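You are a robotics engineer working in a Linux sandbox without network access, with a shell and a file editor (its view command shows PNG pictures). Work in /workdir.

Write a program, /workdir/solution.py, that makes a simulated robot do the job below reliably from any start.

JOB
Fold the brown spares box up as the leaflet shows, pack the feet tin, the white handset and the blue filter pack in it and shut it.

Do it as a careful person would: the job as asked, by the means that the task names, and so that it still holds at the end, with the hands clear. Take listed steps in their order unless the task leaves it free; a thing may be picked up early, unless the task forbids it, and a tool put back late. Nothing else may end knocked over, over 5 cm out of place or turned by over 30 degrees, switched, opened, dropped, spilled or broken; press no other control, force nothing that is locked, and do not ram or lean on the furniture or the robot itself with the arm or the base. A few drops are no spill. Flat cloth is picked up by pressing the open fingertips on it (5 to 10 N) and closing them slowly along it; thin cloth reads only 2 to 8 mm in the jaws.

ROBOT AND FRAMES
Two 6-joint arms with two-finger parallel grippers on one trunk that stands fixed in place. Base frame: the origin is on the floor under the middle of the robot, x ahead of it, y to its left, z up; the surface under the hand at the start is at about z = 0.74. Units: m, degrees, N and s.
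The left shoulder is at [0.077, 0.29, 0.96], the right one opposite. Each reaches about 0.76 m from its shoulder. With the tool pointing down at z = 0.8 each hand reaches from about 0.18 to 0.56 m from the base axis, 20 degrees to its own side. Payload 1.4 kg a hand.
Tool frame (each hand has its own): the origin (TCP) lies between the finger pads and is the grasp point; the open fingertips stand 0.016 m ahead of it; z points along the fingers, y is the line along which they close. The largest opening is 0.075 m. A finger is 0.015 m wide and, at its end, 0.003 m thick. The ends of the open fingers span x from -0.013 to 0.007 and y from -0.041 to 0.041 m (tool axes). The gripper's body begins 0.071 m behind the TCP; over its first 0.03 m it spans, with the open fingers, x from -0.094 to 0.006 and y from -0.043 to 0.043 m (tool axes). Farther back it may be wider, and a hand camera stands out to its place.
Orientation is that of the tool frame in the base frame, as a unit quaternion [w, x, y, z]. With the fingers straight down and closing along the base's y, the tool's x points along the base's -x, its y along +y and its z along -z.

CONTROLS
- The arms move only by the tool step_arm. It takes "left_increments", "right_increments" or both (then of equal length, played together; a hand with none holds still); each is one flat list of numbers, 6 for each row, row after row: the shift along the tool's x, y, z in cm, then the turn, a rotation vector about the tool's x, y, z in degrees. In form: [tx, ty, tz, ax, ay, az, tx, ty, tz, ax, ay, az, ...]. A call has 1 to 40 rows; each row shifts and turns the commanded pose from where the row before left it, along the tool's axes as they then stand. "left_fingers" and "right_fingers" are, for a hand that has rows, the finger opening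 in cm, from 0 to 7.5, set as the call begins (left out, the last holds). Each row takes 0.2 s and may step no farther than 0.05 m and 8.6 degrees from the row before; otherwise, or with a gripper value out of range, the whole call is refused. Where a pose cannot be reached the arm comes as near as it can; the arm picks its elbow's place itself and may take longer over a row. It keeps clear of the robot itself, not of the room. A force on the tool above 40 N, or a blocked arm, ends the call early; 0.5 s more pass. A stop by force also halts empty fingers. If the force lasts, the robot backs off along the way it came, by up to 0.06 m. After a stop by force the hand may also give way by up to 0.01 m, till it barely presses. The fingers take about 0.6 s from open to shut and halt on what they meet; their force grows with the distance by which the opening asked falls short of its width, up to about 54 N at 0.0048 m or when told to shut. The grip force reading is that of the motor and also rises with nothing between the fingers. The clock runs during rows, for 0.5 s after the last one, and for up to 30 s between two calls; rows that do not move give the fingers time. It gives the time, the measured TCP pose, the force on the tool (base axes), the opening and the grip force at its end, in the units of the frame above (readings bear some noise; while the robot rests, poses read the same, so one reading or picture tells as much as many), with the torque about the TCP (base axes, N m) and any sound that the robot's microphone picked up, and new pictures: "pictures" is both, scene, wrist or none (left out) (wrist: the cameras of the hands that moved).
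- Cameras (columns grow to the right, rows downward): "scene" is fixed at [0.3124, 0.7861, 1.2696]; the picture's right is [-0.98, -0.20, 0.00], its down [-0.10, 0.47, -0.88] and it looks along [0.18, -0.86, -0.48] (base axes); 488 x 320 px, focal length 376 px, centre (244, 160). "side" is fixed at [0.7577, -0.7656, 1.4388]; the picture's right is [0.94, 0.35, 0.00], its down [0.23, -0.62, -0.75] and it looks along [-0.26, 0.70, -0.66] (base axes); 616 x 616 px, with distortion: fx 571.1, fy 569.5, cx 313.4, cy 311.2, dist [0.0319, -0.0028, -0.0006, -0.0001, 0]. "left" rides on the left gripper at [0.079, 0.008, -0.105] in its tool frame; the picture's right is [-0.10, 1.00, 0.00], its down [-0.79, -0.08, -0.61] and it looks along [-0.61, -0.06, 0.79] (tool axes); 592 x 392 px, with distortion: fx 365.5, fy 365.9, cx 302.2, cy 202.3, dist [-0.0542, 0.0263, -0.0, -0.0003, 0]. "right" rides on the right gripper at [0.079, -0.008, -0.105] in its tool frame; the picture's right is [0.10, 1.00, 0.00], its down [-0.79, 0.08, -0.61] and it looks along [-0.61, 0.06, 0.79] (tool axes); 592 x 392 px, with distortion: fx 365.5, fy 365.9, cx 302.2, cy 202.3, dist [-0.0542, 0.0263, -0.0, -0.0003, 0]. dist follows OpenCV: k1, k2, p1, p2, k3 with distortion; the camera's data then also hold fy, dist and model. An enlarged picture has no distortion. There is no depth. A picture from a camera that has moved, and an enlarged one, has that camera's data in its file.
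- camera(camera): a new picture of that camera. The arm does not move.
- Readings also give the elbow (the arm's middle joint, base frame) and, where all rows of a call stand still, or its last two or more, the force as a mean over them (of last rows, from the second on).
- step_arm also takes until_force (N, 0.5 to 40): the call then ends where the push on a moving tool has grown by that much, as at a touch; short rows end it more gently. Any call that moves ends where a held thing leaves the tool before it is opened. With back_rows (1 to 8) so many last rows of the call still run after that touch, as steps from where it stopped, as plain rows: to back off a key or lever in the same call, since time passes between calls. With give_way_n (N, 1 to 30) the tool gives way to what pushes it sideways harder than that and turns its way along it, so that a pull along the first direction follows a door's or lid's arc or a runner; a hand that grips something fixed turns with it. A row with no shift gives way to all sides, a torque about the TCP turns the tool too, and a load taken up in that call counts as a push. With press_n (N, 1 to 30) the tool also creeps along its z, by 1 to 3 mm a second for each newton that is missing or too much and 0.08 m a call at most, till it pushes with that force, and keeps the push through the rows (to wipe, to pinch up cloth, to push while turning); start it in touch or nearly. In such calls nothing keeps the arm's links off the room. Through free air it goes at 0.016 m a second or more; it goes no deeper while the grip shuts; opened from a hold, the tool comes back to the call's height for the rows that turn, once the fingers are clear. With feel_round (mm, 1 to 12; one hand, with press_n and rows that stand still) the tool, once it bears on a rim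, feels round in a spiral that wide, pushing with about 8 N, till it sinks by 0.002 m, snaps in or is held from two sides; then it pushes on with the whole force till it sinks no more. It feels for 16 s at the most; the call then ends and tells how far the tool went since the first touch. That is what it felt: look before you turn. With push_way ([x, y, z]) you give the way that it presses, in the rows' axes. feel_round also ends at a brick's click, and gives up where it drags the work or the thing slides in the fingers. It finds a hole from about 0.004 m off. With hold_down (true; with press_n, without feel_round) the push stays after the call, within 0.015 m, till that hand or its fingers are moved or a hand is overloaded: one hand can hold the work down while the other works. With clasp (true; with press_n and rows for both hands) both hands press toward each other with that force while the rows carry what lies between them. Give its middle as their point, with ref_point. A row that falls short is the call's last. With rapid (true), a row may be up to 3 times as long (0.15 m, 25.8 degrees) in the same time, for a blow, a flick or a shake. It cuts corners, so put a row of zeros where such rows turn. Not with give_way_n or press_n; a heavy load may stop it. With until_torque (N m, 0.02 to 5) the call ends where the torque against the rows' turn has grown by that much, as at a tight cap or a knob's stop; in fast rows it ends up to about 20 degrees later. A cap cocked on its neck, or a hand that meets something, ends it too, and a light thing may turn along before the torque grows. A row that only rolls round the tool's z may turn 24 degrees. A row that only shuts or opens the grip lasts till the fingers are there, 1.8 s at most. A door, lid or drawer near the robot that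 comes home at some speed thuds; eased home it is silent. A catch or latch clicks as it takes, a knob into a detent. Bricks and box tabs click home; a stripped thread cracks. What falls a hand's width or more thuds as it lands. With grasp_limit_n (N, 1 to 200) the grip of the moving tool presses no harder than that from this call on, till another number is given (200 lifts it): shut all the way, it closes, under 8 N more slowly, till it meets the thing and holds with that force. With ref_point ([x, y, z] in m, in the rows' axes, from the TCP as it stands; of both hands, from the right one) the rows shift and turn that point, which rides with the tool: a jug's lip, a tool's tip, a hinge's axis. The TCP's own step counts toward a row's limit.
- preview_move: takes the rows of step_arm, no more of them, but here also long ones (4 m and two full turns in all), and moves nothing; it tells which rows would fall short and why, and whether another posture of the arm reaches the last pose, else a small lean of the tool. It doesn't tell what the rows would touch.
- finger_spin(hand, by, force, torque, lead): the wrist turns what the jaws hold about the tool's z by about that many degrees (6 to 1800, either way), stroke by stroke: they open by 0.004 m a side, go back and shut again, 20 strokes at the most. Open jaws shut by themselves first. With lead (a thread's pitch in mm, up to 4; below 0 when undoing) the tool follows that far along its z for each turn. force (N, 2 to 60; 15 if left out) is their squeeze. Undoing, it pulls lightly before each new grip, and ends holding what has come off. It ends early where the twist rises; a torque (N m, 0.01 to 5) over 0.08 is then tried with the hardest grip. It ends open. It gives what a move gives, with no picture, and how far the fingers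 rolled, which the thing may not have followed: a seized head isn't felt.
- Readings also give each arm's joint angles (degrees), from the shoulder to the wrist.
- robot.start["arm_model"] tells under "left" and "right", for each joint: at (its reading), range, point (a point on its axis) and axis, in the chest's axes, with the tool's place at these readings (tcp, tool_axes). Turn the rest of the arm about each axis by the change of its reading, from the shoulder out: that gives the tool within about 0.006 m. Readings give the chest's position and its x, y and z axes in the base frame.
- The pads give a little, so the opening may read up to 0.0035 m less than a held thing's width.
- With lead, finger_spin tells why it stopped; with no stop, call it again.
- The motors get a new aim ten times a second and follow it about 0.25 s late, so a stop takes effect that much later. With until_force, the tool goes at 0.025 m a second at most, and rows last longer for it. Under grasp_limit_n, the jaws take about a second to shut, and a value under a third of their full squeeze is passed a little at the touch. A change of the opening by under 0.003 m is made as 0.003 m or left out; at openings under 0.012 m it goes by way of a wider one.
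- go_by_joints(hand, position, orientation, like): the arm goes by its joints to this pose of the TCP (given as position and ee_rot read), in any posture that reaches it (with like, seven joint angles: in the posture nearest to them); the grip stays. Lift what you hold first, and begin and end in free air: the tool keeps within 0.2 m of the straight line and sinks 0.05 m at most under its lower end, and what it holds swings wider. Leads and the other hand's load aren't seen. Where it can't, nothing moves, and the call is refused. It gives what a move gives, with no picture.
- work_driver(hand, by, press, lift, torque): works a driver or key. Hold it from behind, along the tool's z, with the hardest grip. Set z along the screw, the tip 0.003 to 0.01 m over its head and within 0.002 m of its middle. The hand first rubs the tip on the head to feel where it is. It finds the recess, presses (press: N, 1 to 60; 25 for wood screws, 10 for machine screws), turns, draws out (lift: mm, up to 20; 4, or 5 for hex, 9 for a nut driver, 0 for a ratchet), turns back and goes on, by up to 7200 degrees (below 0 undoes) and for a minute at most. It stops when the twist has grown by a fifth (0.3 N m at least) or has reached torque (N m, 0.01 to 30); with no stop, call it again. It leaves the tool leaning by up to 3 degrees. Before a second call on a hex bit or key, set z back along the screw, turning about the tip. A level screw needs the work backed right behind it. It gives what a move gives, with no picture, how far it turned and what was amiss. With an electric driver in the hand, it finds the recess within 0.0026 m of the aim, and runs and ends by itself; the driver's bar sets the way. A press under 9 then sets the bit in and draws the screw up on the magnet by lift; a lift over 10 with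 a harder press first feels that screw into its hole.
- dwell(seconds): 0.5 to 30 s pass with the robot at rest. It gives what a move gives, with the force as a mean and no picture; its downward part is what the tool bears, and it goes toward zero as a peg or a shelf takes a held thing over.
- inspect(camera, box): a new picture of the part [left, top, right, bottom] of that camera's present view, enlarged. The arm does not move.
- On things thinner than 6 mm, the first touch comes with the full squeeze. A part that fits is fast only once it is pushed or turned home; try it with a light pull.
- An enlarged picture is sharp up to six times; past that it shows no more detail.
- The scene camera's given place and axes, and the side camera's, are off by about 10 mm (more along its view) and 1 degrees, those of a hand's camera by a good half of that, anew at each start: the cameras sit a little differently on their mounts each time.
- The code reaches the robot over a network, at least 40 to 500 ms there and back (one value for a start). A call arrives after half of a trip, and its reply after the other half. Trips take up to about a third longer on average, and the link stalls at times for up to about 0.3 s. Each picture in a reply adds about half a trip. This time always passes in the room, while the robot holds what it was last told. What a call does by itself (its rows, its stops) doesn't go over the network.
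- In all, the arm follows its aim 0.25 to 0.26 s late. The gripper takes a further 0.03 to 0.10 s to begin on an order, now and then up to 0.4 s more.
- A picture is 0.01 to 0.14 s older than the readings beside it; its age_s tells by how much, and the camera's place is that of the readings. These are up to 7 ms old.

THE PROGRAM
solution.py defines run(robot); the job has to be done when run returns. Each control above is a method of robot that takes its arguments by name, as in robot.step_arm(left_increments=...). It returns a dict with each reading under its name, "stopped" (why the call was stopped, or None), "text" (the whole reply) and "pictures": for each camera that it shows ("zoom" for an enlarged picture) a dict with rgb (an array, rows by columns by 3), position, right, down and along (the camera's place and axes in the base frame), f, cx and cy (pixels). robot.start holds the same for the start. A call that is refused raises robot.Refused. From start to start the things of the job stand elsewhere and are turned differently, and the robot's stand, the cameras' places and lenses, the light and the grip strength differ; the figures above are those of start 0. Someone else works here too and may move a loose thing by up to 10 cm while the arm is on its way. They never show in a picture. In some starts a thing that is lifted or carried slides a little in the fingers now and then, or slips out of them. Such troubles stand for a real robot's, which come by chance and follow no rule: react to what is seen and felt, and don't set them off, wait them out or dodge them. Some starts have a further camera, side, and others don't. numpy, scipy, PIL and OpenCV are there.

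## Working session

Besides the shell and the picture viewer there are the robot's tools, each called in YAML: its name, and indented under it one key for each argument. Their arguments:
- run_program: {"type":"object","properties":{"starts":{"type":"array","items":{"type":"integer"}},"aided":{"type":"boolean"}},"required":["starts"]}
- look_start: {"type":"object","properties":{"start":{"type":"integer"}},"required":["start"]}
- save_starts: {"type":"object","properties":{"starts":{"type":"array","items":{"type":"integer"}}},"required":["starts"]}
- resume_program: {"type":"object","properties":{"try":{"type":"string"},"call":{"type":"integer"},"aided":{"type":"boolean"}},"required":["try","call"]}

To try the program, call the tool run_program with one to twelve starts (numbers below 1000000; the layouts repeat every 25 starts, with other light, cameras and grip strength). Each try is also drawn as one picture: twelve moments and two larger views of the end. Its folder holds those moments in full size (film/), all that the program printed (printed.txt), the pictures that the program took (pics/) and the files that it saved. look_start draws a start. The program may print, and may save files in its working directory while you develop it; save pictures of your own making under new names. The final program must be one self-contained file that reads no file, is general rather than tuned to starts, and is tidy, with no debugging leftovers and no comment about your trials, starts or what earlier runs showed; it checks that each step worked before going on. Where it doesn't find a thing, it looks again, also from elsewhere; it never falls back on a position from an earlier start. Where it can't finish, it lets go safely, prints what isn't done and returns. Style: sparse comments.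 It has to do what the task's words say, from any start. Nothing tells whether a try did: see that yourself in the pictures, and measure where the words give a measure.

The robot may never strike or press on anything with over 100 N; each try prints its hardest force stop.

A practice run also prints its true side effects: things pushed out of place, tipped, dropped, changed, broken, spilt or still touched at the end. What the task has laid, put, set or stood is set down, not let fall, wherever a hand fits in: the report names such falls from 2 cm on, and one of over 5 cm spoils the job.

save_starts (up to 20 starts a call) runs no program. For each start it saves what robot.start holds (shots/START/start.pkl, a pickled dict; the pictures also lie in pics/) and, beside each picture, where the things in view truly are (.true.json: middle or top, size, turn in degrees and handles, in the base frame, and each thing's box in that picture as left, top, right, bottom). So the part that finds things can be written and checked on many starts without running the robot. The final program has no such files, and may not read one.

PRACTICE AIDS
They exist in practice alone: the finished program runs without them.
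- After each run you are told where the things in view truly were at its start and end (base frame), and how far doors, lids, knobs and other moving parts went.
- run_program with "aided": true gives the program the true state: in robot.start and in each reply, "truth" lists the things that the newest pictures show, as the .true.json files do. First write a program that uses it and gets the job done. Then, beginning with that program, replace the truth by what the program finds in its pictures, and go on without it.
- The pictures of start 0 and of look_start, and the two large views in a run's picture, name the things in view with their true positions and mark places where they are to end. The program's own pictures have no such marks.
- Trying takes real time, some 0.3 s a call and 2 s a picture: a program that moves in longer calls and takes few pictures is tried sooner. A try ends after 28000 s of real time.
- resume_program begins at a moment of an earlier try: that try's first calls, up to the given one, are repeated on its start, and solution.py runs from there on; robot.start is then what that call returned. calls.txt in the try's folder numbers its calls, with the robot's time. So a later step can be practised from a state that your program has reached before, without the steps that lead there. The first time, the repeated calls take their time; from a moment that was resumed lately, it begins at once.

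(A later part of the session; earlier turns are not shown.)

```bash
cd /workdir && cat src/40_box.py src/50_sight.py src/60_work.py
```

```text
# ---------------------------------------------------------------- the box
# Box axes, in mm from the middle of its base: y toward the lid, x toward the robot.

NEAR, FAR, BACK, FRONT = 1, -1, 1, -1
HALF, WALL, RIDGE, INNER, LID, FLAP, WING = 86.5, 45.1, 6.7, 44.0, 163.0, 36.7, 36.8
CARD, EAR_HINGE, WING_HINGE = 3.0, 83.2, 82.1


class Panel:
    """A convex piece of the blank, with points along its rim."""

    def __init__(self, parent, hinge, out, corners):
        self.parent, self.hinge, self.axis = parent, vec(*hinge, 0), cross(vec(*out, 0), UP)
        self.corners = np.array([vec(*c, 0) for c in corners])
        sides = np.roll(self.corners, -1, 0) - self.corners
        normals = np.array([unit(cross(side, UP)) for side in sides])
        self.normals = normals * np.sign(normals[0] @ (self.corners[0] - self.corners.mean(0)))
        self.offsets = (self.normals * self.corners).sum(1)
        counts = (np.linalg.norm(sides, axis=1) / 5).astype(int)
        rim = [(corner + side * (i + 0.8) / (count + 0.6), normal)
               for corner, side, normal, count in zip(self.corners, sides, self.normals, counts)
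               for i in range(count)]
        self.rim, self.outward = np.array(rim).transpose(1, 0, 2)


def make_panels():
    def strip(parent, y, length, near_width, far_width):
        corners = [(-near_width, y), (near_width, y), (far_width, y + length), (-far_width, y + length)]
        return Panel(parent, (0, y), (0, np.sign(length)), corners)

    panels = {"base": strip(None, -HALF, 2 * HALF, HALF, HALF),
              "front": strip("base", -HALF, -WALL, 88, 88),
              "ridge": strip("front", -HALF - WALL, -RIDGE, 84, 84),
              "inner": strip("ridge", -HALF - WALL - RIDGE, -INNER, 83.5, 80.8),
              "back": strip("base", HALF, WALL, HALF, HALF),
              "lid": strip("back", HALF + WALL, LID, WING_HINGE, WING_HINGE),
              "flap": strip("lid", HALF + WALL + LID, FLAP, 76.8, 65.4)}
    wing = [(WING_HINGE, 137.8), (96.3, 142.7), (107.3, 157), (118.9, 178), (118.9, 273.7), (WING_HINGE, 288)]
    for k in (NEAR, FAR):
        side = [(HALF, -EAR_HINGE), (HALF + WALL, -EAR_HINGE), (HALF + WALL, EAR_HINGE), (HALF, EAR_HINGE)]
        panels["side", k] = Panel("base", (k * HALF, 0), (k, 0), np.multiply(side, (k, 1)))
        panels["wing", k] = Panel("lid", (k * WING_HINGE, 0), (k, 0), np.multiply(wing, (k, 1)))
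        tab = [(31.5, -182.3), (63.5, -182.3), (63.5, -185), (31.5, -185)]
        panels["tab", k] = Panel("inner", tab[0], (0, -1), np.multiply(tab, (k, 1)))
        for end, tip in ((FRONT, 143.2), (BACK, 135.1)):
            ear = [(89.9, EAR_HINGE), (129.7, EAR_HINGE), (129.7, tip - 19.3), (119.6, tip), (89.9, tip)]
            panels["ear", k, end] = Panel(("side", k), (0, end * EAR_HINGE), (0, end),
                                          np.multiply(ear, (k, end)))
    return panels


PANELS = make_panels()


def box_frame(x, y, heading, mirror):
    """The box's axes when its lid lies toward heading (in radians)."""
    along = rot(2, heading)[:, 0]
    return Frame(vec(x, y, TABLE), mirror * cross(along, UP), along)


def carried_by(names):
    """These panels and all that hang on them."""
    names = list(names)
    for name, panel in PANELS.items():
        if panel.parent in names and name not in names:
            names.append(name)
    return names


class Shape:
    """The blank with its creases folded by the given angles."""

    def __init__(self, angles):
        self.places = {}
        for name, panel in PANELS.items():
            R, t = self.places.get(panel.parent, (np.eye(3), UP * CARD / 2))
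            turn = exp_rot(np.radians(angles[name]) * panel.axis)
            self.places[name] = R @ turn, t + R @ (panel.hinge - turn @ panel.hinge)

    def rim(self, names=PANELS):
        """Rim points, their outward directions and their panels' normals."""
        parts = []
        for name in names:
            (R, t), panel = self.places[name], PANELS[name]
            parts.append([panel.rim @ R.T + t, panel.outward @ R.T, 0 * panel.rim + R[:, 2]])
        return np.concatenate(parts, axis=1)

    def depth(self, eye, points):
        """How far beyond each point the line of sight first meets the card."""
        nearest = np.full(len(points), np.inf)
        for name, (R, t) in self.places.items():
            origin, rays = (eye - t) @ R, (points - eye) @ R
            share = -origin[2] / (rays[:, 2] + 1e-9)
            hits = origin + share[:, None] * rays
            inside = (hits @ PANELS[name].normals.T < PANELS[name].offsets + 1).all(1) & (share > 0)
            nearest = np.where(inside, np.minimum(nearest, share), nearest)
        return (nearest - 1) * np.linalg.norm(points - eye, axis=1)

    def outline(self, eye, names=PANELS):
        """Rim points as seen from eye, the way out from each, and which lie against table or card."""
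        points, outward, normals = self.rim(names)
        aside = np.cross(np.cross(normals, outward), eye - points)
        aside *= (np.sign((aside * outward).sum(1)) / np.linalg.norm(aside, axis=1))[:, None]
        points = points + CARD / 2 * normals * np.sign((aside * normals).sum(1))[:, None]
        probes = np.concatenate([points + 1.5 * aside, points + 4.5 * aside])
        beyond = self.depth(eye, probes).reshape(2, -1).min(0)
        return points, aside, np.isinf(beyond), np.isfinite(beyond) & (beyond > 6)


# ---------------------------------------------------------------- seeing

def band(value, low, high, soft):
    """1 between low and high, fading to 0 over soft."""
    return np.clip(np.minimum(value - low, high - value) / soft + 1, 0, 1)


class View:
    """A picture from a hand's camera, with its colours taken relative to the table's."""

    def __init__(self, arms, hand, picture):
        self.arms, self.hand, self.q, self.way = arms, hand, arms.joints(hand), arms.way[hand].copy()
        p, R = arms.read_pose(hand)
        axes = np.column_stack([picture[key] for key in ("right", "down", "along")])
        self.mount = R.T @ (picture["position"] - p), R.T @ axes
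        self.focal = vec(picture["f"], picture.get("fy", picture["f"]))
        self.centre = vec(picture["cx"], picture["cy"]) - 0.5
        self.lens = picture.get("dist", np.zeros(5))
        red, green, blue = np.log(cv2.GaussianBlur(np.float32(picture["rgb"]), (0, 0), 0.8) + 6).T
        self.colours = np.stack([(red + green + blue) / 3, red - blue, 2 * green - red - blue]).T.copy()

    def table_colour(self):
        x, y = np.mgrid[0.3:0.65:0.005, -0.4:0.5:0.005]
        colours = self.sample(self.colours, self.pixels(np.stack([x, y, 0 * x + TABLE], -1)))
        colours = colours[colours[..., 0] > 0]
        return np.median(colours[colours[:, 0] >= np.percentile(colours[:, 0], 80)], axis=0)

    def balance(self, table_colour, fingers):
        self.colours -= np.float32(table_colour)
        light, warm, green = self.colours.transpose(2, 0, 1)
        self.card = band(warm, 0.3, 0.75, 0.12) * band(green, -0.04, 0.2, 0.08) * band(light, -1.3, 1, 0.3)
        self.table = band(warm, -0.15, 0.14, 0.12) * band(light, -0.9, 1, 0.4)
        self.clear = cv2.fillPoly(np.ones_like(self.card), fingers, 0)
        self.card *= self.clear
        self.table *= self.clear

    def place(self, cal=None):
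        cal = self.arms.cal[self.hand] if cal is None else cal
        p, R = true_pose(self.hand, self.q, cal, self.way)
        return p + R @ (self.mount[0] + cal[11:14]), R @ exp_rot(cal[14:17]) @ self.mount[1]

    def project(self, seen):
        """Pixels of points given in the camera's axes."""
        k1, k2, p1, p2, k3 = self.lens
        x, y = np.moveaxis(seen[..., :2] / np.maximum(seen[..., 2:], 1e-3), -1, 0)
        r2 = np.minimum(x * x + y * y, 2)
        gain = 1 + r2 * (k1 + r2 * (k2 + r2 * k3)) + np.clip(2 * p1 * y + 2 * p2 * x, -0.1, 0.1)
        return np.stack([x * gain + p2 * r2, y * gain + p1 * r2], -1) * self.focal + self.centre

    def pixels(self, points):
        eye, axes = self.place()
        return self.project((points - eye) @ axes)

    @staticmethod
    def sample(image, pixels):
        grid = np.float32(np.clip(pixels, -9, 9999)).reshape(-1, pixels.shape[-2], 2)
        if grid.size == 0:
            return np.zeros(pixels.shape[:-1] + image.shape[2:])
        values = cv2.remap(image, grid, None, cv2.INTER_LINEAR)
        return values.reshape(pixels.shape[:-1] + image.shape[2:])

    def outline(self, frame, shape):
        """Points of the box's outline against the table, and the way out from each."""
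        points, aside, outer, _ = shape.outline(frame.local(self.place()[0]))
        return frame.world(points[outer]), aside[outer] @ frame.axes.T

    def across(self, points, aside, offsets):
        """The pixels on lines across an edge, and the lines' directions."""
        pixels = self.pixels(points)
        normals = self.pixels(points + 0.001 * aside) - pixels
        normals /= np.linalg.norm(normals, axis=1, keepdims=True) + 1e-9
        return pixels[:, None] + offsets[:, None] * normals[:, None], normals

    def pull(self, frame, shape, reach):
        """Normal equations for the small motion that lays the outline on the edges seen near it."""
        points, aside = self.outline(frame, shape)
        offsets = np.arange(-reach - 3.0, reach + 3.1, 0.5)
        lines, normals = self.across(points, aside, offsets)
        warm = self.sample(self.colours, lines)[..., 1]
        drop = (warm[:, 4:-8] - warm[:, 8:-4]) * (self.sample(self.card, lines)[:, :-12] > 0.3)
        drop *= self.sample(self.table, lines)[:, 12:] > 0.3
        best = np.argmax(drop * (1 - 0.2 * (offsets[6:-6] / reach) ** 2), axis=1)
        rows = np.nonzero((drop.max(1) > 0.12) & (best > 0) & (best < drop.shape[1] - 1))[0]
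        a, b, c = (warm[rows, best[rows] + i + 4] - warm[rows, best[rows] + i + 8] for i in (-1, 0, 1))
        miss = offsets[best[rows] + 6] + np.clip(0.25 * (c - a) / np.maximum(2 * b - a - c, 1e-3), -0.5, 0.5)
        eye, axes = self.place()
        seen = (points[rows] - eye) @ axes
        slope = np.stack([((self.project(seen + step) - self.project(seen)) * normals[rows]).sum(1)
                          for step in 1e-4 * np.eye(3)], 1) / 1e-4
        J = np.c_[slope, np.cross(seen, slope)]
        weight = 0.3 / ((0.25 * reach) ** 2 + miss ** 2)
        self.misses = points[rows], miss
        return J.T @ (J * weight[:, None]), J.T @ (weight * miss)


def camera_balance(views):
    """The table's colour in a camera, and the outlines of the fingers, which are dark in every view."""
    colour = np.median([view.table_colour() for view in views], axis=0)
    dark = np.percentile([view.colours[..., 0] for view in views], 85, axis=0) < colour[0] - 0.8
    fingers = cv2.dilate(cv2.erode(np.uint8(dark), np.ones((3, 3))), np.ones((11, 11)))
    return colour, list(cv2.findContours(fingers, cv2.RETR_EXTERNAL, cv2.CHAIN_APPROX_TC89_L1)[0])


VIEW_NOISE = np.diag([0.0003 ** 2] * 3 + [0.001 ** 2] * 3)


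class Box:
    """Where the box is believed to lie and how far each crease is folded."""

    def __init__(self):
        self.place, self.mirror = vec(0.42, 0.0, 0.0), 1
        self.angles = dict.fromkeys(PANELS, 0.0)

    @property
    def frame(self):
        return box_frame(*self.place, self.mirror)

    def search(self, views, shift, turn):
        """Tries places up to shift (m) and turn (degrees) away, coarsely first."""
        shape = Shape(self.angles)
        outlines = [view.outline(self.frame, shape) for view in views]

        def scores(moves, margin, stride):
            turns = Rotation.from_rotvec(moves[:, 2:] * UP).as_matrix().transpose(0, 2, 1)
            total = 0.0
            for view, (points, aside) in zip(views, outlines):
                for sign, image in ((-1, view.card - view.table), (1, view.table - view.card)):
                    probes = (points + sign * margin * aside - self.frame.origin)[::stride] @ turns
                    probes += (self.frame.origin + moves * (1, 1, 0))[:, None]
                    total = total + view.sample(image, view.pixels(probes)).sum(1)
            return total

        def grid(step, shifts, turns):
            cells = np.mgrid[-shifts:shifts + 1, -shifts:shifts + 1, -turns:turns + 1]
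            return cells.reshape(3, -1).T * (step, step, step / 0.2)

        step = max(shift / 10, 0.008)
        moves = grid(step, round(shift / step), round(np.radians(turn) * 0.2 / step))
        while True:
            stride = 6 if len(moves) > 2000 else 2
            found = np.concatenate([scores(moves[i:i + 5000], 0.8 * step + 0.002, stride)
                                    for i in range(0, len(moves), 5000)])
            moves, step = moves[np.argsort(-found)[:30]], step / 2
            if step < 0.0012:
                break
            moves = np.unique((moves[:, None] + grid(step, 1, 1)).reshape(-1, 3).round(6), axis=0)
        self.place = self.place + moves[0]

    def refine(self, views, reaches=(6, 3, 2), arms=None):
        """Lays the outline on the edges; given the arms, it also corrects their calibration."""
        shape, count = Shape(self.angles), len(ARM_SIGMA) if arms else 0
        slots = {hand: 3 + i * count + np.arange(count) for i, hand in enumerate(HANDS)}
        scale = np.r_[0.05, 0.05, 0.2, ARM_SIGMA[:count]]

        def relative(view, change):
            frame = box_frame(*(self.place + change[:3]), self.mirror)
            eye, axes = view.place(arms.cal[view.hand] + change[3:] if arms else None)
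            return axes.T @ (frame.origin - eye), axes.T @ frame.axes

        for reach in reaches:
            H, g = np.eye(3 + 2 * count), np.zeros(3 + 2 * count)
            if arms:
                g[3:] = np.concatenate([-arms.cal[hand] / ARM_SIGMA for hand in HANDS])
            for view in views:
                p0, R0 = relative(view, 0 * scale)
                J = np.zeros((6, len(g)))
                for slot, change in zip(np.r_[0:3, slots[view.hand]], 1e-3 * np.diag(scale)):
                    p, R = relative(view, change)
                    turn = R @ np.linalg.inv(R0)
                    J[:, slot] = 1e3 * np.r_[p - turn @ p0, turn[2, 1], turn[0, 2], turn[1, 0]]
                weight, pull = view.pull(self.frame, shape, reach)
                trust = J.T @ np.linalg.inv(np.eye(6) + weight @ VIEW_NOISE)
                H, g = H + trust @ weight @ J, g + trust @ pull
            change = np.linalg.solve(H, g)
            self.H = H
            self.place = self.place + change[:3] * scale[:3]
            for hand in HANDS if arms else ():
                arms.cal[hand] = arms.cal[hand] + change[slots[hand]] * ARM_SIGMA

    def discover(self, views, arms):
        """Finds the flat blank anywhere on the table and calibrates the arms on it."""
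        self.search(views[12:20], 0.28, 180)
        self.mirror = 1 if np.sin(self.place[2]) < 0 else -1
        self.refine(views, (40, 40, 30, 30, 20, 12, 6, 3, 2, 2), arms)

    def agreement(self, views):
        """The share of the outline in sight that has card inside it and table outside."""
        shape, right, wrong = Shape(self.angles), 0.0, 0.0
        for view in views:
            lines, _ = view.across(*view.outline(self.frame, shape), vec(-3, 3))
            card, table = view.sample(view.card, lines), view.sample(view.table, lines)
            right += card[:, 0] @ table[:, 1]
            wrong += np.maximum(table[:, 0], card[:, 1]).sum()
        return right / (right + wrong + 10)


# ---------------------------------------------------------------- working at the table

# Places of the left hand (x, y, z, heading, lean, toward) that show the table and the arm's errors.
SURVEY = ((0.30, 0.20, 0.95, 70, 0, 0), (0.34, 0.18, 0.85, 40, 30, 90), (0.33, 0.35, 0.87, 30, 35, -100),
          (0.27, 0.15, 0.85, 25, 30, -85), (0.36, 0.21, 0.85, 5, 30, 70), (0.38, 0.28, 0.95, 0, 10, 0),
          (0.30, 0.25, 0.95, -50, 0, 0), (0.27, 0.16, 0.85, -60, 35, -125), (0.31, 0.31, 0.86, -80, 30, -55),
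          (0.29, 0.20, 0.92, -100, 30, 5), (0.42, 0.23, 0.87, -125, 35, 15), (0.36, 0.13, 0.85, -125, 30, -70),
          (0.30, 0.30, 0.95, -100, 0, 0))
HARD = 200


def other(hand):
    return "left" if hand == "right" else "right"


class Worker:
    """Looks, plans, moves and tries again."""

    def __init__(self, robot):
        self.arms, self.box = Arms(robot), Box()
        self.rng = np.random.default_rng(0)
        self.obstacles = np.zeros((0, 3))
        self.balances = {}

    @property
    def front_hand(self):
        return "left" if self.box.mirror > 0 else "right"

    @property
    def back_hand(self):
        return other(self.front_hand)

    def views_from(self, poses):
        self.arms.travel(poses, fingers=75, rest=2, pictures="wrist")
        views = [View(self.arms, hand, self.arms.reading["pictures"][hand]) for hand in poses]
        for view in views:
            if view.hand in self.balances:
                view.balance(*self.balances[view.hand])
        return views

    def survey(self):
        """Finds the blank and calibrates both arms on its outline."""
        views = []
        for x, y, z, heading, lean, toward in SURVEY:
            views += self.views_from({hand: (vec(x, k * y, z), tool_axes(k * heading, lean, k * toward))
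                                      for hand, k in HANDS.items()})
        for hand in HANDS:
            self.balances[hand] = camera_balance([view for view in views if view.hand == hand])
        for view in views:
            view.balance(*self.balances[view.hand])
        self.box.discover(views, self.arms)
        return views

    def look(self, *creases):
        """Finds the box again from both sides and measures these creases."""
        middle = self.box.frame.at(0, 60)
        views = self.views_from({hand: (vec(middle[0] - 0.08, middle[1] + k * 0.29, 0.93), tool_axes(-60 * k))
                                 for hand, k in HANDS.items()})
        self.box.follow(views, creases)
        return views

    def plan(self, stages, **ranges):
        choice = choose(self.arms, self.obstacles, stages, ranges, self.rng)
        if choice.room < -5:
            raise Hindered("the hands have no room there")
        return choice

    def plan_held(self, work, spot, **ranges):
        """Plans the (poses, opening) of one hand while the other presses on the card, with y in spot."""
        frame = self.box.frame

        def stages(c):
            c.hold = frame.pose(c.hold_x, c.hold_y, 2, c.hold_heading, c.hold_lean_x, c.hold_lean_y,
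                                push=(0, 0, -18))
            inside = [room_in_box(frame, c.hold, 0) + 20] if abs(c.hold_y) < HALF else []
            return [{c.hand: work(c), other(c.hand): ([c.hold], 0)}] + inside

        return self.plan(stages, hold_x=(-25, 0, 45, 2), hold_y=spot, hold_heading=(60, 180, 300, 1),
                         hold_lean_x=(-30, 0, 10, 3), hold_lean_y=(-35, 0, 35, 3), **ranges)

    def go(self, hand, *poses, **options):
        self.arms.move({hand: list(poses)}, **options)

    def squeeze(self, hand, opening, force=HARD):
        self.go(hand, self.arms.goal[hand], fingers=opening, grasp_limit_n=force, rest=2)

    def begin_held(self, c, start, opening):
        """Brings one hand to its start and presses the card down with the other."""
        holder = other(c.hand)
        self.arms.travel({holder: raised(c.hold, 0.1)}, fingers=0, grasp_limit_n=HARD, rest=0)
        self.go(holder, raised(c.hold, 0.012), step=0.02, rest=0)
        self.go(holder, c.hold[:2], step=0.005)
        self.arms.bear(holder, c.hold[2])
        self.arms.travel({c.hand: start}, fingers=opening, grasp_limit_n=HARD, rest=0)

    def withdraw(self, hand):
        """Lets go and lifts the hand clear of the work."""
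        arms = self.arms
        for _ in range(3):
            p, R = arms.pose(hand)
            height = max(TABLE + 0.1 - p[2], 0.0)
            if height < 0.01 and arms.goal[hand]:
                return
            try:
                holding = arms.opening(hand) > 1.5 and arms.reading[hand + "_finger_force"] > 2
                arms.bear(hand, NO_PUSH, insist=True, fingers=arms.opening(hand) + 25 if holding else None)
                back = p - 0.3 * height * R[:, 2]
                self.go(hand, (back, R), (vec(*back[:2], p[2] + height), R), insist=True, rest=0)
                return
            except Hindered:
                continue

    def clear(self):
        """Frees both hands, the one that holds the work down last."""
        arms = self.arms
        for hand in sorted(HANDS, key=lambda h: -arms.goal[h][2][2] if arms.goal[h] else 0):
            self.withdraw(hand)
            p, R = arms.pose(hand)
            if np.linalg.norm(p - arms.pose(other(hand))[0]) < 0.25:
                try:
                    self.go(hand, (p + (0, 0.07 * HANDS[hand], 0.01), R), insist=True, rest=0)
                except Hindered:
                    continue

    def repeat(self, what, step, done, creases=(), tries=4, will_do=None):
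        """Does a step and looks, until it is done."""
        for _ in range(tries):
            if done():
                return
            try:
                step()
            except Hindered as why:
                print(f"{what}: {why}")
            self.clear()
            self.look(*creases)
        if not (will_do or done)():
            raise Failed(what)
```

```bash
cd /workdir && cat src/70_fold.py src/80_job.py exp/dev.py exp/b1.py tools/build.sh tools/dry.py tools/resume.py tools/last.sh tools/lib.py
```

```text
# ---------------------------------------------------------------- folding

class Folder(Worker):
    """The single moves that fold the box."""

    def crease_frame(self, name):
        """Axes on a crease that lies on the table: x out along its panel, y along the crease."""
        panel = PANELS[name]
        out = cross(UP, panel.axis)[:2]
        return self.box.frame.sub(*panel.hinge[:2], out, (0, 1) if out[0] else (-1, 0))

    def slide(self, place):
        """Slides the blank along under the fingertips of both hands."""
        start, mirror = self.box.place, self.box.mirror
        change = np.r_[place[:2] - start[:2], wrap(place[2] - start[2], 2 * np.pi)]

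        def pose(c, t, z=CARD, press=0.0, pull=0.0):
            here, ahead = (box_frame(*(start + change * u), mirror).at(c.x, c.y, z) for u in (t, t + 0.1))
            force = pull * unit(ahead - here) - press * UP
            return here, tool_axes(c.heading, c.lean, c.toward), np.r_[force, 0, 0, 0]

        plans = {hand: self.plan(lambda c: [{hand: ([pose(c, 0, 70), pose(c, 1, 70), pose(c, 1)], 0)}],
                                 x=(-20, 30, 60, 2), y=spot, heading=(-70, 0, 70, 4), lean=(0, 0, 45, 15),
                                 toward=(-70, 0, 70, 0))
                 for hand, spot in ((self.front_hand, (-55, -30, 10, 2)), (self.back_hand, (180, 230, 270, 2)))}

        def both(*points, **options):
            self.arms.move({h: [pose(c, *point) for point in points] for h, c in plans.items()}, **options)

        self.arms.travel({h: pose(c, 0, 80) for h, c in plans.items()}, fingers=0, grasp_limit_n=HARD)
        both((0, 12), rest=0)
        both((0, CARD), (0, CARD, 8), step=0.004)
        both(*[(t, CARD, 8, 5) for t in (0.1, 0.4, 0.7, 1.0)], step=0.008)
        both((1, CARD), (1, 15), (1, 100))

    def pinch(self, name, length, along, top, pitch=(-20, 0, 20, 10), inside=48, headings=(90, -90)):
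        """One fingertip presses just inside a crease while the other lifts the panel by its edge."""
        arms, frame, angle = self.arms, self.crease_frame(name), self.box.angles[name]
        if name == "inner":
            frame, angle = frame.sub(-RIDGE / 2, 0, (1, 0), (0, 1)), angle + self.box.angles["ridge"]

        def stages(c):
            poses = [frame.pose(-back, c.y, z, c.heading, roll, c.pitch, width / 2, (0, 0, -press))
                     for back, z, roll, width, press in ((22, 70, 0, 75, 0), (22, 3, -2, 75, 20),
                                                         (22, 3, 33, 55, 25), (inside, 3, 33, 15, 25))]
            return [{c.hand: (poses, 75)}]

        nearest = self.back_hand if PANELS[name].parent == "lid" else self.front_hand
        c = self.plan(stages, hand={nearest: 0, other(nearest): 1}, heading=dict.fromkeys(headings, 0),
                      y=along, pitch=pitch)
        hand = c.hand

        def pose(tip, roll, width, press=0.0, share=1.0):
            return frame.pose(*tip, c.heading, roll, c.pitch, width / 2, (0, 0, -press), share)

        def inner_tip():
            p, R = arms.pose(hand)
            closing = R[:, 1] * np.sign(R[:, 1] @ frame.axes[:, 0])
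            return np.r_[frame.local(p - closing * arms.opening(hand) / 2000)[:2], floor + CARD]

        def span(roll):
            rise = length * sind(angle) + back * sind(roll) - (back + edge) * sind(first)
            return back * cosd(roll) + np.sqrt(max(length ** 2 - rise ** 2, 0)) + CARD / 2 * sind(angle)

        flat, steep = angle < 10, angle > 50
        floor = 6 * abs(sind(c.pitch))
        edge = max(length * cosd(angle), 0) + CARD / 2 * sind(angle)
        tip = vec(-min(69 - edge, 22 if flat else inside), c.y, floor + 1)
        first, last = 2 if steep else -2, 27 if flat or name == "inner" else 33
        arms.travel({hand: pose(tip + 80 * UP, first, 75)}, fingers=75, rest=0)
        self.go(hand, pose(tip + 12 * UP, first, 75))
        self.go(hand, pose(tip, first, 75), step=0.004)
        press = pose(tip, first, 75, 20, 0.1 if flat else 1.0 if steep else 0.7)[2]
        arms.bear(hand, press)
        tip = inner_tip()
        arms.bear(hand, press, pose(tip, first, edge - tip[0]), rest=2, fingers=edge - tip[0] - 8,
                  grasp_limit_n=17 if flat else 12)
        tip, back = inner_tip(), arms.opening(hand) - edge
        try:
            for rolls in np.array_split(np.linspace(first, last, 6)[1:], 1 if angle < 25 else 2):
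                self.go(hand, *[pose(tip, roll, span(roll) - 3, 25) for roll in rolls], turn=8,
                        fingers=span(rolls[-1]) - 6)
            least = max(back * sind(top) / sind(top - last) + 4, 12)
            while angle >= 25 and arms.opening(hand) > least + 3:
                before = arms.opening(hand)
                width = max(before - 9, least)
                self.go(hand, pose(tip, last, width, 25), fingers=width)
                if arms.opening(hand) > before - 3:
                    break
        except Hindered:
            tip = inner_tip()
        widths = np.linspace(arms.opening(hand), 75, 4)[1:]
        for roll, width, press in zip((0.65 * last, 0.3 * last, 0), widths, (17, 17, 8)):
            self.go(hand, pose(tip, roll, width, press), fingers=width, turn=8, rest=0)
        self.go(hand, pose(tip, 0, 75), pose(tip + 12 * UP, 0, 75), pose(tip + 95 * UP, 0, 75), rest=0)

    def push_side(self, k, force):
        """Pushes a raised side inward; with force, right over and down to set its crease."""
        frame, angle = self.crease_frame(("side", k)), self.box.angles["side", k]
        if force:
            sweep = [(80, 1), (100, 3), (120, 4), (135, 5)]
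            presses = [(142, 10), (148, 17), (154, force - 3), (160, force)]
        else:
            sweep, presses = [(75, 0), (90, 1)], []

        def pose(c, a, push=0.0):
            x, z = polar(38, a) + polar(3, a - 90) + (0, 2)
            fx, fz = polar(push, min(a + 100, 258))
            return frame.pose(x, c.y, z, c.heading, c.lean, c.pitch, push=(fx, 0, fz))

        def start(c, z):
            return frame.pose(WALL * cosd(angle) + 17, c.y, z, c.heading, c.lean, c.pitch)

        c = self.plan_held(lambda c: ([start(c, 85), start(c, 22), pose(c, *(sweep + presses)[-1])], 0),
                           (160, 185, 230, 3), hand={self.front_hand: 0}, heading={90: 0, -90: 0},
                           y=(-35, -20, 0, 2), lean=(-20, -15, 20, 8), pitch=(-10, 0, 20, 8))
        self.begin_held(c, start(c, 85), 0)
        self.go(c.hand, start(c, 22), rest=0)
        self.go(c.hand, *[pose(c, a, push) for a, push in sweep], step=0.006)
        for a, push in presses:
            self.go(c.hand, pose(c, a, push), rest=2)
        self.go(c.hand, *[pose(c, a) for a, _ in (sweep + presses[:1])[::-1]], pose(c, 65),
                raised(pose(c, 65), 0.06), step=0.015, rest=0)

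    def sweep_ear(self, k, end, top):
        """Sweeps an ear round, nearly flat against its side, so that it springs back square."""
        frame = self.box.frame.sub(k * HALF, end * EAR_HINGE, (-k, 0), (0, end))
        slant, angle = 40 * cosd(self.box.angles["side", k]), self.box.angles["ear", k, end]
        radius = 36 if end == BACK else 42

        def pose(c, a, gap=0.0, push=0.0):
            heading, normal = c.heading + c.turn * a, polar(1, -a)
            finger = frame.local(finger_points(frame.pose(0, 0, 24, heading, c.lean_x, c.lean_y), 0))
            lead = (finger[finger[:, 2] < WALL + 1, :2] @ normal).max() + CARD / 2 + gap
            x, y = polar(radius, 90 - a) - lead * normal - (slant, 0)
            return frame.pose(x, y, 24, heading, c.lean_x, c.lean_y, push=(*(push * normal), 0))

        def work(c):
            return [raised(pose(c, angle, 9), 0.06), pose(c, angle, 9), pose(c, 90), pose(c, top)], 0

        hand = self.back_hand if end == BACK else self.front_hand
        c = self.plan_held(work, (-45, -25 * end, 45, 2), hand={hand: 0},
                           heading=(35, 70, 110, 4) if k == NEAR else (90, 150, 200, 3),
                           turn=(-0.75, 0, 0, 2), lean_x=(-30, 0, 25, 6), lean_y=(-35, -10, 15, 6))
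        self.begin_held(c, raised(pose(c, angle, 9), 0.06), 0)
        self.go(hand, pose(c, angle, 9), step=0.015, rest=0)
        self.go(hand, *[pose(c, a, push=0.9) for a in np.linspace(angle, top, 12)], step=0.012)
        self.go(hand, *[pose(c, a) for a in (150, 120, 95, 75)], raised(pose(c, 75), 0.07), rest=0)

    def plan_front(self, poses, opening):
        return self.plan_held(lambda c: (poses, opening), (10, 35, 50, 2), hand={self.front_hand: 0})

    def crease_ridge(self):
        """Raises the front wall, then bends it at its top crease with the jaws right up to that."""
        frame, hand = self.crease_frame("front"), self.front_hand
        wall, ridge, inner = (self.box.angles[name] for name in ("front", "ridge", "inner"))

        def held(angle, lean, beyond, lift=0.0, seat=0.0):
            x, z = polar(WALL, angle) + polar(beyond, 90 + lean) + (0, CARD / 2)
            fx, fz = polar(lift, angle + 90) - polar(seat, 90 + lean)
            return frame.pose(x, -15, z, 90, lean, push=(fx, 0, fz))

        def at_edge(beyond):
            x, z = polar(WALL, wall) + polar(RIDGE, wall + ridge) + polar(beyond, wall + ridge + inner)
            return frame.pose(x, -15, max(z + 2, 15), 90, first)

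        def go(*poses, **options):
            self.go(hand, *poses, step=0.008, rest=2, **options)

        first = np.clip(wall + ridge + inner - 90, -50, 15)
        c = self.plan_front([at_edge(30), held(88, 15, 36), held(35, 12, 65), held(0, 18, 2)], 26)
        self.begin_held(c, raised(at_edge(60), 0.07), 24)
        self.go(hand, at_edge(60), step=0.015, rest=0)
        go(at_edge(30))
        self.squeeze(hand, 0, 15)
        if not 1.2 < self.arms.opening(hand) < 6:
            raise Hindered("the jaws missed the inner wall")
        go(*[held(a, max(lean, first), 36, 1.5)
             for a, lean in ((12, -48), (25, -40), (45, -22), (65, -2), (86, 13)) if a > wall])
        go(held(65, -8, 36), held(42, -28, 36))
        self.squeeze(hand, 26)
        go(held(42, -28, 2))
        self.squeeze(hand, 0)
        go(*[held(42 - 40 * t, -28 + 46 * t, 2, seat=4) for t in (0.25, 0.5, 0.75, 1)])
        go(held(0, 18, 2, seat=7), fingers=7)
        self.squeeze(hand, 0)
        go(held(20, 16, 3), held(35, 12, 3))
        self.squeeze(hand, 30)
        self.go(hand, held(35, 12, 75), step=0.015, rest=0)

    def roll_front(self):
        """Stands the front wall up, rolls it over the ears and presses its tabs into their slots."""
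        frame, hand = self.crease_frame("front"), self.front_hand

        def behind(angle, lean, width, push=0.0, height=37):
            x, z = polar(height, angle) + polar(CARD / 2, angle - 90) + (0, CARD / 2)
            fx, fz = polar(push, angle + 90)
            return frame.pose(x, -15, z, 90, lean, 0, -width / 2, (fx, 0, fz))

        def astride(angle, width, z, press=0.0):
            x = CARD / 2 + 1.5 * z * cosd(angle)
            return frame.pose(x, -15, z, 90, 0, 0, -width / 2, (0, 0, -press), -1)

        def on_ridge(z):
            return frame.pose(-5, -5, z, 130)

        def go(*poses, **options):
            self.go(hand, *poses, step=0.008, rest=2, **options)

        start = frame.pose(65, -15, 30, 90, -50, 0, -37)
        c = self.plan_front([start, behind(83, -50, 75), astride(81, 45, 28), on_ridge(50)], 45)
        self.begin_held(c, raised(start, 0.07), 75)
        self.go(hand, start, behind(max(self.box.angles["front"] - 15, 6), -50, 75))
        go(behind(50, -50, 75, 1), behind(70, -50, 75, 2.5), behind(83, -50, 75, 3))
        for lean, width in ((-50, 62), (-50, 50), (-40, 45)):
            go(behind(81, lean, width, 2.5), fingers=width, grasp_limit_n=20)
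        go(behind(81, -20, 45, 1, 28), astride(81, 45, 28, 6))
        for angle, width, z in ((83, 35, 20), (86, 25, 17), (88, 16, 17)):
            go(astride(angle, width, z, 9), fingers=width)
        go(astride(90, 10, 12), fingers=0, grasp_limit_n=HARD)
        for width in (13, 6, 13, 6, 10, 13, 50):
            self.squeeze(hand, width)
        self.go(hand, astride(90, 10, 65), step=0.015, rest=0)
        self.go(hand, on_ridge(60), fingers=0, rest=2)
        self.go(hand, on_ridge(50), step=0.004)
        for force in (10, 18, 25):
            self.arms.bear(hand, -force * UP, rest=2)

    def raise_lid(self):
        """Sets the flap's crease, then lifts the lid by it, pulling so that the back wall folds."""
        frame, hand = self.box.frame, self.back_hand
        angle = self.box.angles["back"] + self.box.angles["lid"]
        first = np.clip(angle + self.box.angles["flap"] - 80, -30, 20)

        def pose(c, a, lean, beyond=18.0, pull=0.0, out=0.0):
            y, z = polar(WALL + LID, a) + polar(beyond, 90 + lean) + (HALF + out, CARD / 2)
            return frame.pose(c.x, y, z, 180, c.lean_x, lean, push=(0, *polar(pull, a + 11)))

        def work(c):
            return [raised(pose(c, angle, first, out=18), 0.07), pose(c, angle, first, out=18), pose(c, 0, 24),
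                    pose(c, 45, 20), pose(c, c.top, c.last)], 40

        c = self.plan_held(work, (-25, -15, 10, 2), hand={hand: 0}, x=(-20, 0, 30, 2), top=(65, 82, 82, 8),
                           last=(5, 15, 20, 2), lean_x=(-25, 0, 0, 4))
        self.begin_held(c, raised(pose(c, angle, first, out=18), 0.07), 40)
        self.go(hand, pose(c, angle, first, out=18), step=0.015)
        self.go(hand, pose(c, angle, first), step=0.008, rest=0)
        self.go(hand, pose(c, angle, first), fingers=0, grasp_limit_n=20, rest=4)
        if not 1.2 < self.arms.opening(hand) < 8:
            raise Hindered("the jaws missed the flap")
        if angle < 10:
            self.go(hand, *[pose(c, 0, lean) for lean in np.linspace(first, 24, 5)], grasp_limit_n=HARD)
        self.go(hand, *[pose(c, a, np.interp(a, (0, 45, c.top), (24, 20, c.last)), pull=4)
                        for a in np.linspace(angle + 8, c.top, 8)], step=0.012, grasp_limit_n=25)
        self.go(hand, pose(c, 60, 15), pose(c, 48, 12), pose(c, 36, 5), step=0.012)
        self.squeeze(hand, 44)
        self.go(hand, pose(c, 36, 5, 70), pose(c, 36, 5, 70, out=60), rest=0)

    def shut_lid(self):
        """One hand swings the lid over, then backs the box while the other tucks the flap in."""
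        arms, frame, back, front = self.arms, self.box.frame, self.back_hand, self.front_hand
        angle, flap = self.box.angles["back"] + 0.8 * self.box.angles["lid"], self.box.angles["flap"]

        def hinge(a):
            return polar(WALL, min(a, 90)) + (HALF, CARD / 2)

        def under(c, a, gap=6.0, push=0.8):
            lean = np.interp(a, (35, 90), (-45, c.lean))
            along = max(270 + lean, 180 + a)
            y, z = hinge(a) + polar(LID, a) + polar(38 - a / 8, along) + polar(gap, along + 90)
            return frame.pose(c.x, y, z, 180, c.lean_x, lean, push=(0, *polar(push, a + 90)))

        def on_lid(c, a, radius, gap=3.0):
            y, z = hinge(a) + polar(radius, a) + polar(gap, a - 90)
            return frame.pose(c.x, y, z, 180, c.lean_x, c.lean, push=(0, *polar(0.9, a + 90)))

        def backing(c, y, z):
            return frame.pose(10, y, z, 180, c.lean_x, c.lean)

        def on_flap(a, fold, gap=3.5, push=0.0):
            y, z = hinge(a) + polar(LID, a) + polar(21, a + fold) + polar(gap, a + fold - 90)
            return frame.pose(0, y, z, 180, 0, 30, push=(0, *polar(push, a + fold + 90)))

        def work(c):
            return [under(c, angle, 35), under(c, 90), on_lid(c, 120, 140)], 0

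        c = self.plan_held(work, (-25, -15, 0, 2), hand={back: 0}, x=(-10, 0, 30, 3),
                           lean=(-40, -20, -15, 4), lean_x=(-25, 0, 0, 4))
        self.begin_held(c, raised(under(c, angle, 60), 0.08), 0)
        self.go(back, under(c, angle, 60, 0), under(c, angle, 14, 0), step=0.015, rest=0)
        self.go(back, *[under(c, a) for a in np.linspace(angle + 3, 90, 6)], on_lid(c, 105, 140),
                on_lid(c, 120, 143), step=0.012)
        radius = np.linalg.norm(frame.local(arms.pose(back)[0])[1:] - hinge(90))
        self.go(back, on_lid(c, 123, radius))
        arms.bear(front, NO_PUSH)
        self.go(front, raised(c.hold, 0.01), (c.hold[0] + frame.axes @ (0, -0.02, 0.04), c.hold[1]),
                (frame.at(c.hold_x, -80, 75), c.hold[1]), frame.pose(0, -150, 110, 180, 0, 30), rest=0)
        self.go(back, on_lid(c, 137, radius), on_lid(c, 151, radius), step=0.012)
        self.go(front, on_flap(151, flap, 35), on_flap(151, flap, 12), rest=0)
        self.go(front, on_flap(153, flap + 8, push=0.8), step=0.005)
        self.go(back, on_lid(c, 151, radius, 25)[:2], backing(c, HALF + 20, 75), backing(c, HALF + 20, 28), rest=0)
        self.go(back, backing(c, HALF + 5, 28), step=0.005)
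        self.go(front, on_flap(158, max(flap + 8, 82), push=1.5), on_flap(162, 99, push=2.5), step=0.005)
        self.go(front, on_flap(166, 103, push=3), on_flap(171, 103, push=3), step=0.005)
        self.go(front, on_flap(171, 95, 14), frame.pose(0, -95, 100, 180, 0, 20), step=0.01, rest=0)
        self.go(front, frame.pose(0, -55, 100, 180, 0, 10), frame.pose(0, -55, 75, 180, 0, 10), rest=0)
        self.go(front, frame.pose(0, -57, WALL + CARD, 180, 0, 10, push=(0, 0, -5)), step=0.004, rest=2)


# ---------------------------------------------------------------- the job

class Job(Folder):
    def place_blank(self, place):
        def near(slack):
            off = self.box.place - place
            return np.hypot(*off[:2]) < 0.01 * slack and abs(wrap(np.degrees(off[2]))) < 3 * slack

        self.repeat("sliding the blank within reach", lambda: self.slide(place), lambda: near(1),
                    will_do=lambda: near(4))

    def fold_sides(self):
        angles = self.box.angles
        for k in (NEAR, FAR):
            side = "side", k
            self.repeat("raising a side", lambda: self.pinch(side, WALL, (-40, 0, 40, 3), 135),
                        lambda: angles[side] > 50, [side], tries=8)
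        for k in (NEAR, FAR):
            side, forces = ("side", k), iter((25, 27, 29))
            self.repeat("setting a side upright", lambda: self.push_side(k, next(forces)),
                        lambda: angles[side] > 83, carried_by([side]), 3, lambda: angles[side] > 74)

    def fold_ear(self, k, end):
        angles, ear = self.box.angles, ("ear", k, end)
        least, tops = (87, iter(range(182, 210, 7))) if end == BACK else (82, iter(range(172, 200, 7)))
        self.repeat("turning an ear in", lambda: self.sweep_ear(k, end, next(tops)),
                    lambda: angles[ear] > least, [("side", k), ear], will_do=lambda: angles[ear] > least - 8)

    def fold_front(self):
        angles, wall = self.box.angles, ("front", "ridge", "inner")
        self.repeat("lifting the inner wall's edge",
                    lambda: self.pinch("inner", INNER + RIDGE / 2, (-13, -12, -11, 3), 75, (14, 15, 16, 1), 20, [90]),
                    lambda: sum(angles[name] for name in wall) > 21, ["inner"], tries=8)
        for k in (NEAR, FAR):
            self.repeat("setting a side upright", lambda: self.push_side(k, 0),
                        lambda: angles["side", k] > 84, [("side", k)], 1, lambda: True)
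        self.repeat("creasing the wall's top", self.crease_ridge, lambda: angles["ridge"] > 35, wall)
        self.arms.heard = ""
        self.repeat("locking the front wall", self.roll_front, lambda: "click" in self.arms.heard, wall)

    def crease_lid(self):
        angles = self.box.angles
        for k in (NEAR, FAR):
            wing = "wing", k
            self.repeat("folding a wing of the lid", lambda: self.pinch(wing, WING, (200, 226, 252, 3), 170),
                        lambda: angles[wing] > 84, [wing], 7, lambda: angles[wing] > 78)
        self.repeat("folding the lid's flap", lambda: self.pinch("flap", FLAP, (-14, -12, -10, 3), 95, (13, 15, 17, 1), 30, [90]),
                    lambda: angles["flap"] > 28, ["flap"], tries=7)

    def close(self):
        angles, lid = self.box.angles, ("back", "lid", "flap")
        self.repeat("raising the back wall", self.raise_lid, lambda: angles["back"] > 15, lid)
        self.repeat("shutting the lid", self.shut_lid, lambda: angles["back"] + angles["lid"] > 174, lid)


import pickle, traceback, builtins, time
_out=open('out.txt','w')
def print(*a): builtins.print(*a,file=_out,flush=True)
np.set_printoptions(precision=1, suppress=True, linewidth=200)
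def short(n): return n if isinstance(n,str) else n[0][0]+'NF'[n[1]<0]+('' if len(n)<3 else 'bf'[n[2]<0])
def true_name(n,m):
    if isinstance(n,str): return {'front':'front wall','ridge':'wall top','inner':'inner wall','back':'back wall','lid':'lid','flap':'lid flap'}.get(n)
    w='right' if n[1]*m>0 else 'left'
    return {'side':w+' side','wing':w+' lid wing','ear':w+(' back ear' if n[-1]>0 else ' front ear')}.get(n[0])
class Log:
    def __init__(s,robot):
        s._r=robot; s.start=robot.start; s.Refused=robot.Refused; s.T={}; s.fresh=set(); s.log=[('start',{},s.strip(robot.start))]; s.old={}; s.npic=0
    def strip(s,r):
        s.T.update({t['name']:t for t in r.get('truth',[])})
        if 'truth' in r: s.fresh={t['name'] for t in r['truth']}
        return {k:v for k,v in r.items() if k!='pictures'}
    def __getattr__(s,n):
        def f(**k):
            r=getattr(s._r,n)(**k); s.log.append((n,k,s.strip(r)))
            if r.get('heard'): print('   heard',r['heard'])
            if r.get('stopped'): print('   [%d] STOP'%(len(s.log)-1),r['stopped'][:90])
            return r
        return f
    def angles(s,m): return {n:s.T[k]['now'] for n in PANELS if (k:='brown spares box '+str(true_name(n,m))) in s.T}
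    def place(s):
        T=s.T;b=T['brown spares box'];y=np.radians(b['yaw']);R2=rot(2,y)[:2,:2];M=[[1,0,0],[0,1,0],[0,0,.057]];r=[0,0,0]
        for n,p in (('right side',(.0865,0)),('left side',(-.0865,0)),('back wall',(0,.0865)),('front wall',(0,-.0865))):
            if 'brown spares box '+n in s.fresh:
                d=R2@p;M+=[[1,0,-d[1]],[0,1,d[0]]];r+=list(vec(*T['brown spares box '+n]['pivot'][:2])-b['centre'][:2]-d)
        return np.r_[b['centre'][:2],y+np.pi/2]+np.linalg.lstsq(M,r,rcond=None)[0]
def pl(p): return '%.0f,%.0f,%.1f'%(p[0]*1000,p[1]*1000,wrap(np.degrees(p[2])))
def opt(k,d=None): return globals().get(k,d)
class Dev(Job):
    def __init__(s,robot):
        s.R=Log(robot);super().__init__(s.R);s.marks={};s.n0=0;s.old={};s.looks=[];s.shots=[]
        if opt('SIM'): s.arms.cal={h:np.r_[np.zeros(17),-1,-1] for h in HANDS};SAG[:]=0;PLAY[:]=1e-5;DROOP[:]=0
        if opt('STATE'):
            m=pickle.loads(STATE);s.n0=m['call'];s.arms.__dict__.update(m['arms']);s.R.T=m['T'];s.box.__dict__.update(m['box']);s.__dict__.update(m['job'])
    def n(s): return s.n0+len(s.R.log)-1
    def mark(s,name):
        s.marks[name]=pickle.dumps(dict(call=s.n(),T=s.R.T,arms={k:v for k,v in s.arms.__dict__.items() if k not in('robot','reading')},box=s.box.__dict__,
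            job={k:v for k,v in s.__dict__.items() if k not in('R','arms','box','marks','n0','old','looks','shots')}))
        pickle.dump(s.marks,open('marks.pkl','wb'));print('==',name,s.n())
    def changes(s,place,angles,key):
        d={'at':pl(place),**{short(n):str(round(a)) for n,a in angles.items()}};o=s.old.get(key,{});s.old[key]=d
        return ' '.join(f'{k}={v}' for k,v in d.items() if o.get(k,'0')!=v)
    def true(s,key='t'): return s.changes(s.R.place(),s.R.angles(s.box.mirror),key) if s.R.T else ''
    def adopt(s): s.box.place=s.R.place();s.box.angles.update(s.R.angles(s.box.mirror))
    def views_from(s,poses):
        if opt('SIM'): s.arms.travel(poses,fingers=75,rest=2);return []
        V=super().views_from(poses)
        for v in V: v.n=s.n();s.shots.append(dict(n=s.n(),hand=v.hand,way=v.way,i=len(s.R.log)-1))
        return V
    def survey(s):
        if opt('SIM'):
            s.box.mirror=1 if np.sin(s.R.place()[2])<0 else -1;s.adopt();return
        V=super().survey();print('found',pl(s.box.place),'agree %.2f'%s.box.agreement(V),s.true())
        if s.R.T:
            tie(s.arms,s.box,s.R.place());s.box.refine(V,(3,2));print('tied',pl(s.box.place))
        return V
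    def look(s,*creases):
        before=(s.box.place.copy(),dict(s.box.angles));k=len(s.shots)
        if opt('SIM') or opt('TRUTH'): s.box.follow=lambda *a:s.adopt()
        try: V=super().look(*creases)
        finally:
            s.box.__dict__.pop('follow',0)
            s.looks.append(dict(n=s.n(),shots=s.shots[k:],creases=creases,before=before,after=(s.box.place.copy(),dict(s.box.angles)),true=(s.R.place(),s.R.angles(s.box.mirror)) if s.R.T else None,fresh=s.R.fresh,cal=dict(s.arms.cal),mirror=s.box.mirror))
        off=''
        if s.R.T:
            d=s.box.place-s.R.place();d[2]=np.radians(wrap(np.degrees(d[2])))
            off=' '.join([f'!at{pl(d)}']*bool(np.hypot(*d[:2])>.002 or abs(d[2])>.015)+[f'!{short(n)}={a:.0f}' for n,a in s.R.angles(s.box.mirror).items() if abs(a-s.box.angles[n])>4])
        print(s.n(),'>',s.changes(s.box.place,s.box.angles,'v'),off);s.true()
        if opt('SIM') and opt('SNAP'): SIM.snap(at=(0,.05,.03),fl=560,size=(330,250))
        return V
    def plan(s,stages,**r):
        t=time.time();c=choose(s.arms,s.obstacles,stages,r,s.rng);f=[x.name for x in traceback.extract_stack() if not x.name.startswith(('plan','<'))][-1]
        if opt('VERBOSE') or c.room<20: print('  plan',f,*[f'{k}={v:.2g}' if isinstance(v,float) and abs(v)<1 else f'{k}={v:.0f}' if isinstance(v,float) else v for k,v in vars(c).items() if isinstance(v,(float,str,int))])
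        if c.room<-5: raise Hindered('no room')
        return c
    def go(s,hand,*poses,**k):
        super().go(hand,*poses,**k);f=[x for x in traceback.extract_stack() if x.name in opt('TRACE',())]
        if f: B=s.box.frame;print(' ',s.n(),f[0].name[:5],hand[0],B.local(s.arms.pose(hand)[0]).round(),'w%.0f'%s.arms.opening(hand),np.round(s.arms.reading[hand+'_force']@B.axes),s.true())
def tie(arms,box,place):
    """moves my world frame onto the true one"""
    d=wrap(place[2]-box.place[2],2*np.pi);Rz=rot(2,d)
    for h in HANDS:
        c=arms.cal[h].copy();q=solve_joints(h,vec(.38,.1*HANDS[h],.76),tool_axes(0));want=np.r_[place[:2],0]+Rz@(true_pose(h,q,c)[0]-np.r_[box.place[:2],0])
        c[0]+=d;c[6:9]+=want-true_pose(h,q,c)[0];arms.cal[h]=c
    box.place=place.copy()
def run(robot):
    J=Dev(robot)
    try: body(J)
    except Exception: print(traceback.format_exc()[-400:])
    finally:
        pickle.dump(J.R.log,open('log.pkl','wb'));pickle.dump(dict(shots=J.shots,looks=J.looks,balances=J.balances,cal=J.arms.cal),open('looks.pkl','wb'));print('end',J.n(),J.true('e'))
def body(J):
    steps=dict(survey=J.survey,placed=lambda:J.place_blank(vec(*opt('XY',(.38,.04)),-np.pi/2)*(1,J.box.mirror,J.box.mirror)),sides=J.fold_sides,
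        ears=lambda:[J.fold_ear(k,e) for e in (BACK,FRONT) for k in (NEAR,FAR)],front=J.fold_front,creased=J.crease_lid,shut=J.close)
    for n in opt('STEPS') or steps: steps[n]();J.mark(n)
#!/bin/bash
cd /workdir; cat src/[0-8]*.py exp/dev.py - > solution.py; python3 -m py_compile solution.py
import sys,os,time,runpy
sys.path.insert(0,'/workdir/tools')
from sim import *
from mont import mont
os.makedirs('/tmp/dry',exist_ok=True);os.chdir('/tmp/dry')
S=eval('Sim(%s)'%(sys.argv[1] if len(sys.argv)>1 else ''));t=time.time()
runpy.run_path('/workdir/solution.py',dict(SIM=S))['run'](S)
if S.shots: mont(S.shots[-12:],'/workdir/view/m.png',min(4,len(S.shots)))
os.system("cat /tmp/dry/out.txt | /workdir/tools/tidy.sh");print('sim',round(S.d.time),'s in',round(time.time()-t))
import sys,glob,pickle
d=sorted(glob.glob(f'/workdir/runs/{sys.argv[1]}*'))[-1]
m=pickle.load(open(d+'/marks.pkl','rb'))[sys.argv[2]]
print('STATE=',repr(m));print(d.split('/')[-1],'call',pickle.loads(m)['call'],file=sys.stderr)
#!/bin/bash
d=$(ls -d /workdir/runs/${3}*/ | sort -V | tail -1); echo $d; tail -${1:-70} $d/out.txt | /workdir/tools/tidy.sh $2
import sys,glob,pickle,json
sys.path.insert(0,'/workdir/tools')
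for _f in sorted(glob.glob('/workdir/src/[0-8]*.py')): exec(compile(open(_f).read(),_f,'exec'))
np.set_printoptions(precision=2,suppress=True,linewidth=200)
from mont import mont
from cam import load,truth
def q2R(q): return Rotation.from_quat([q[1],q[2],q[3],q[0]]).as_matrix()
def rdir(n): return sorted(glob.glob(f'/workdir/runs/{n}*'))[-1]
def getlog(n): return pickle.load(open(rdir(n)+'/log.pkl','rb'))
def rpose(r,h): R=q2R(r[h+'_ee_rot']);return np.array(r[h+'_position'])+R@TIP,R
```

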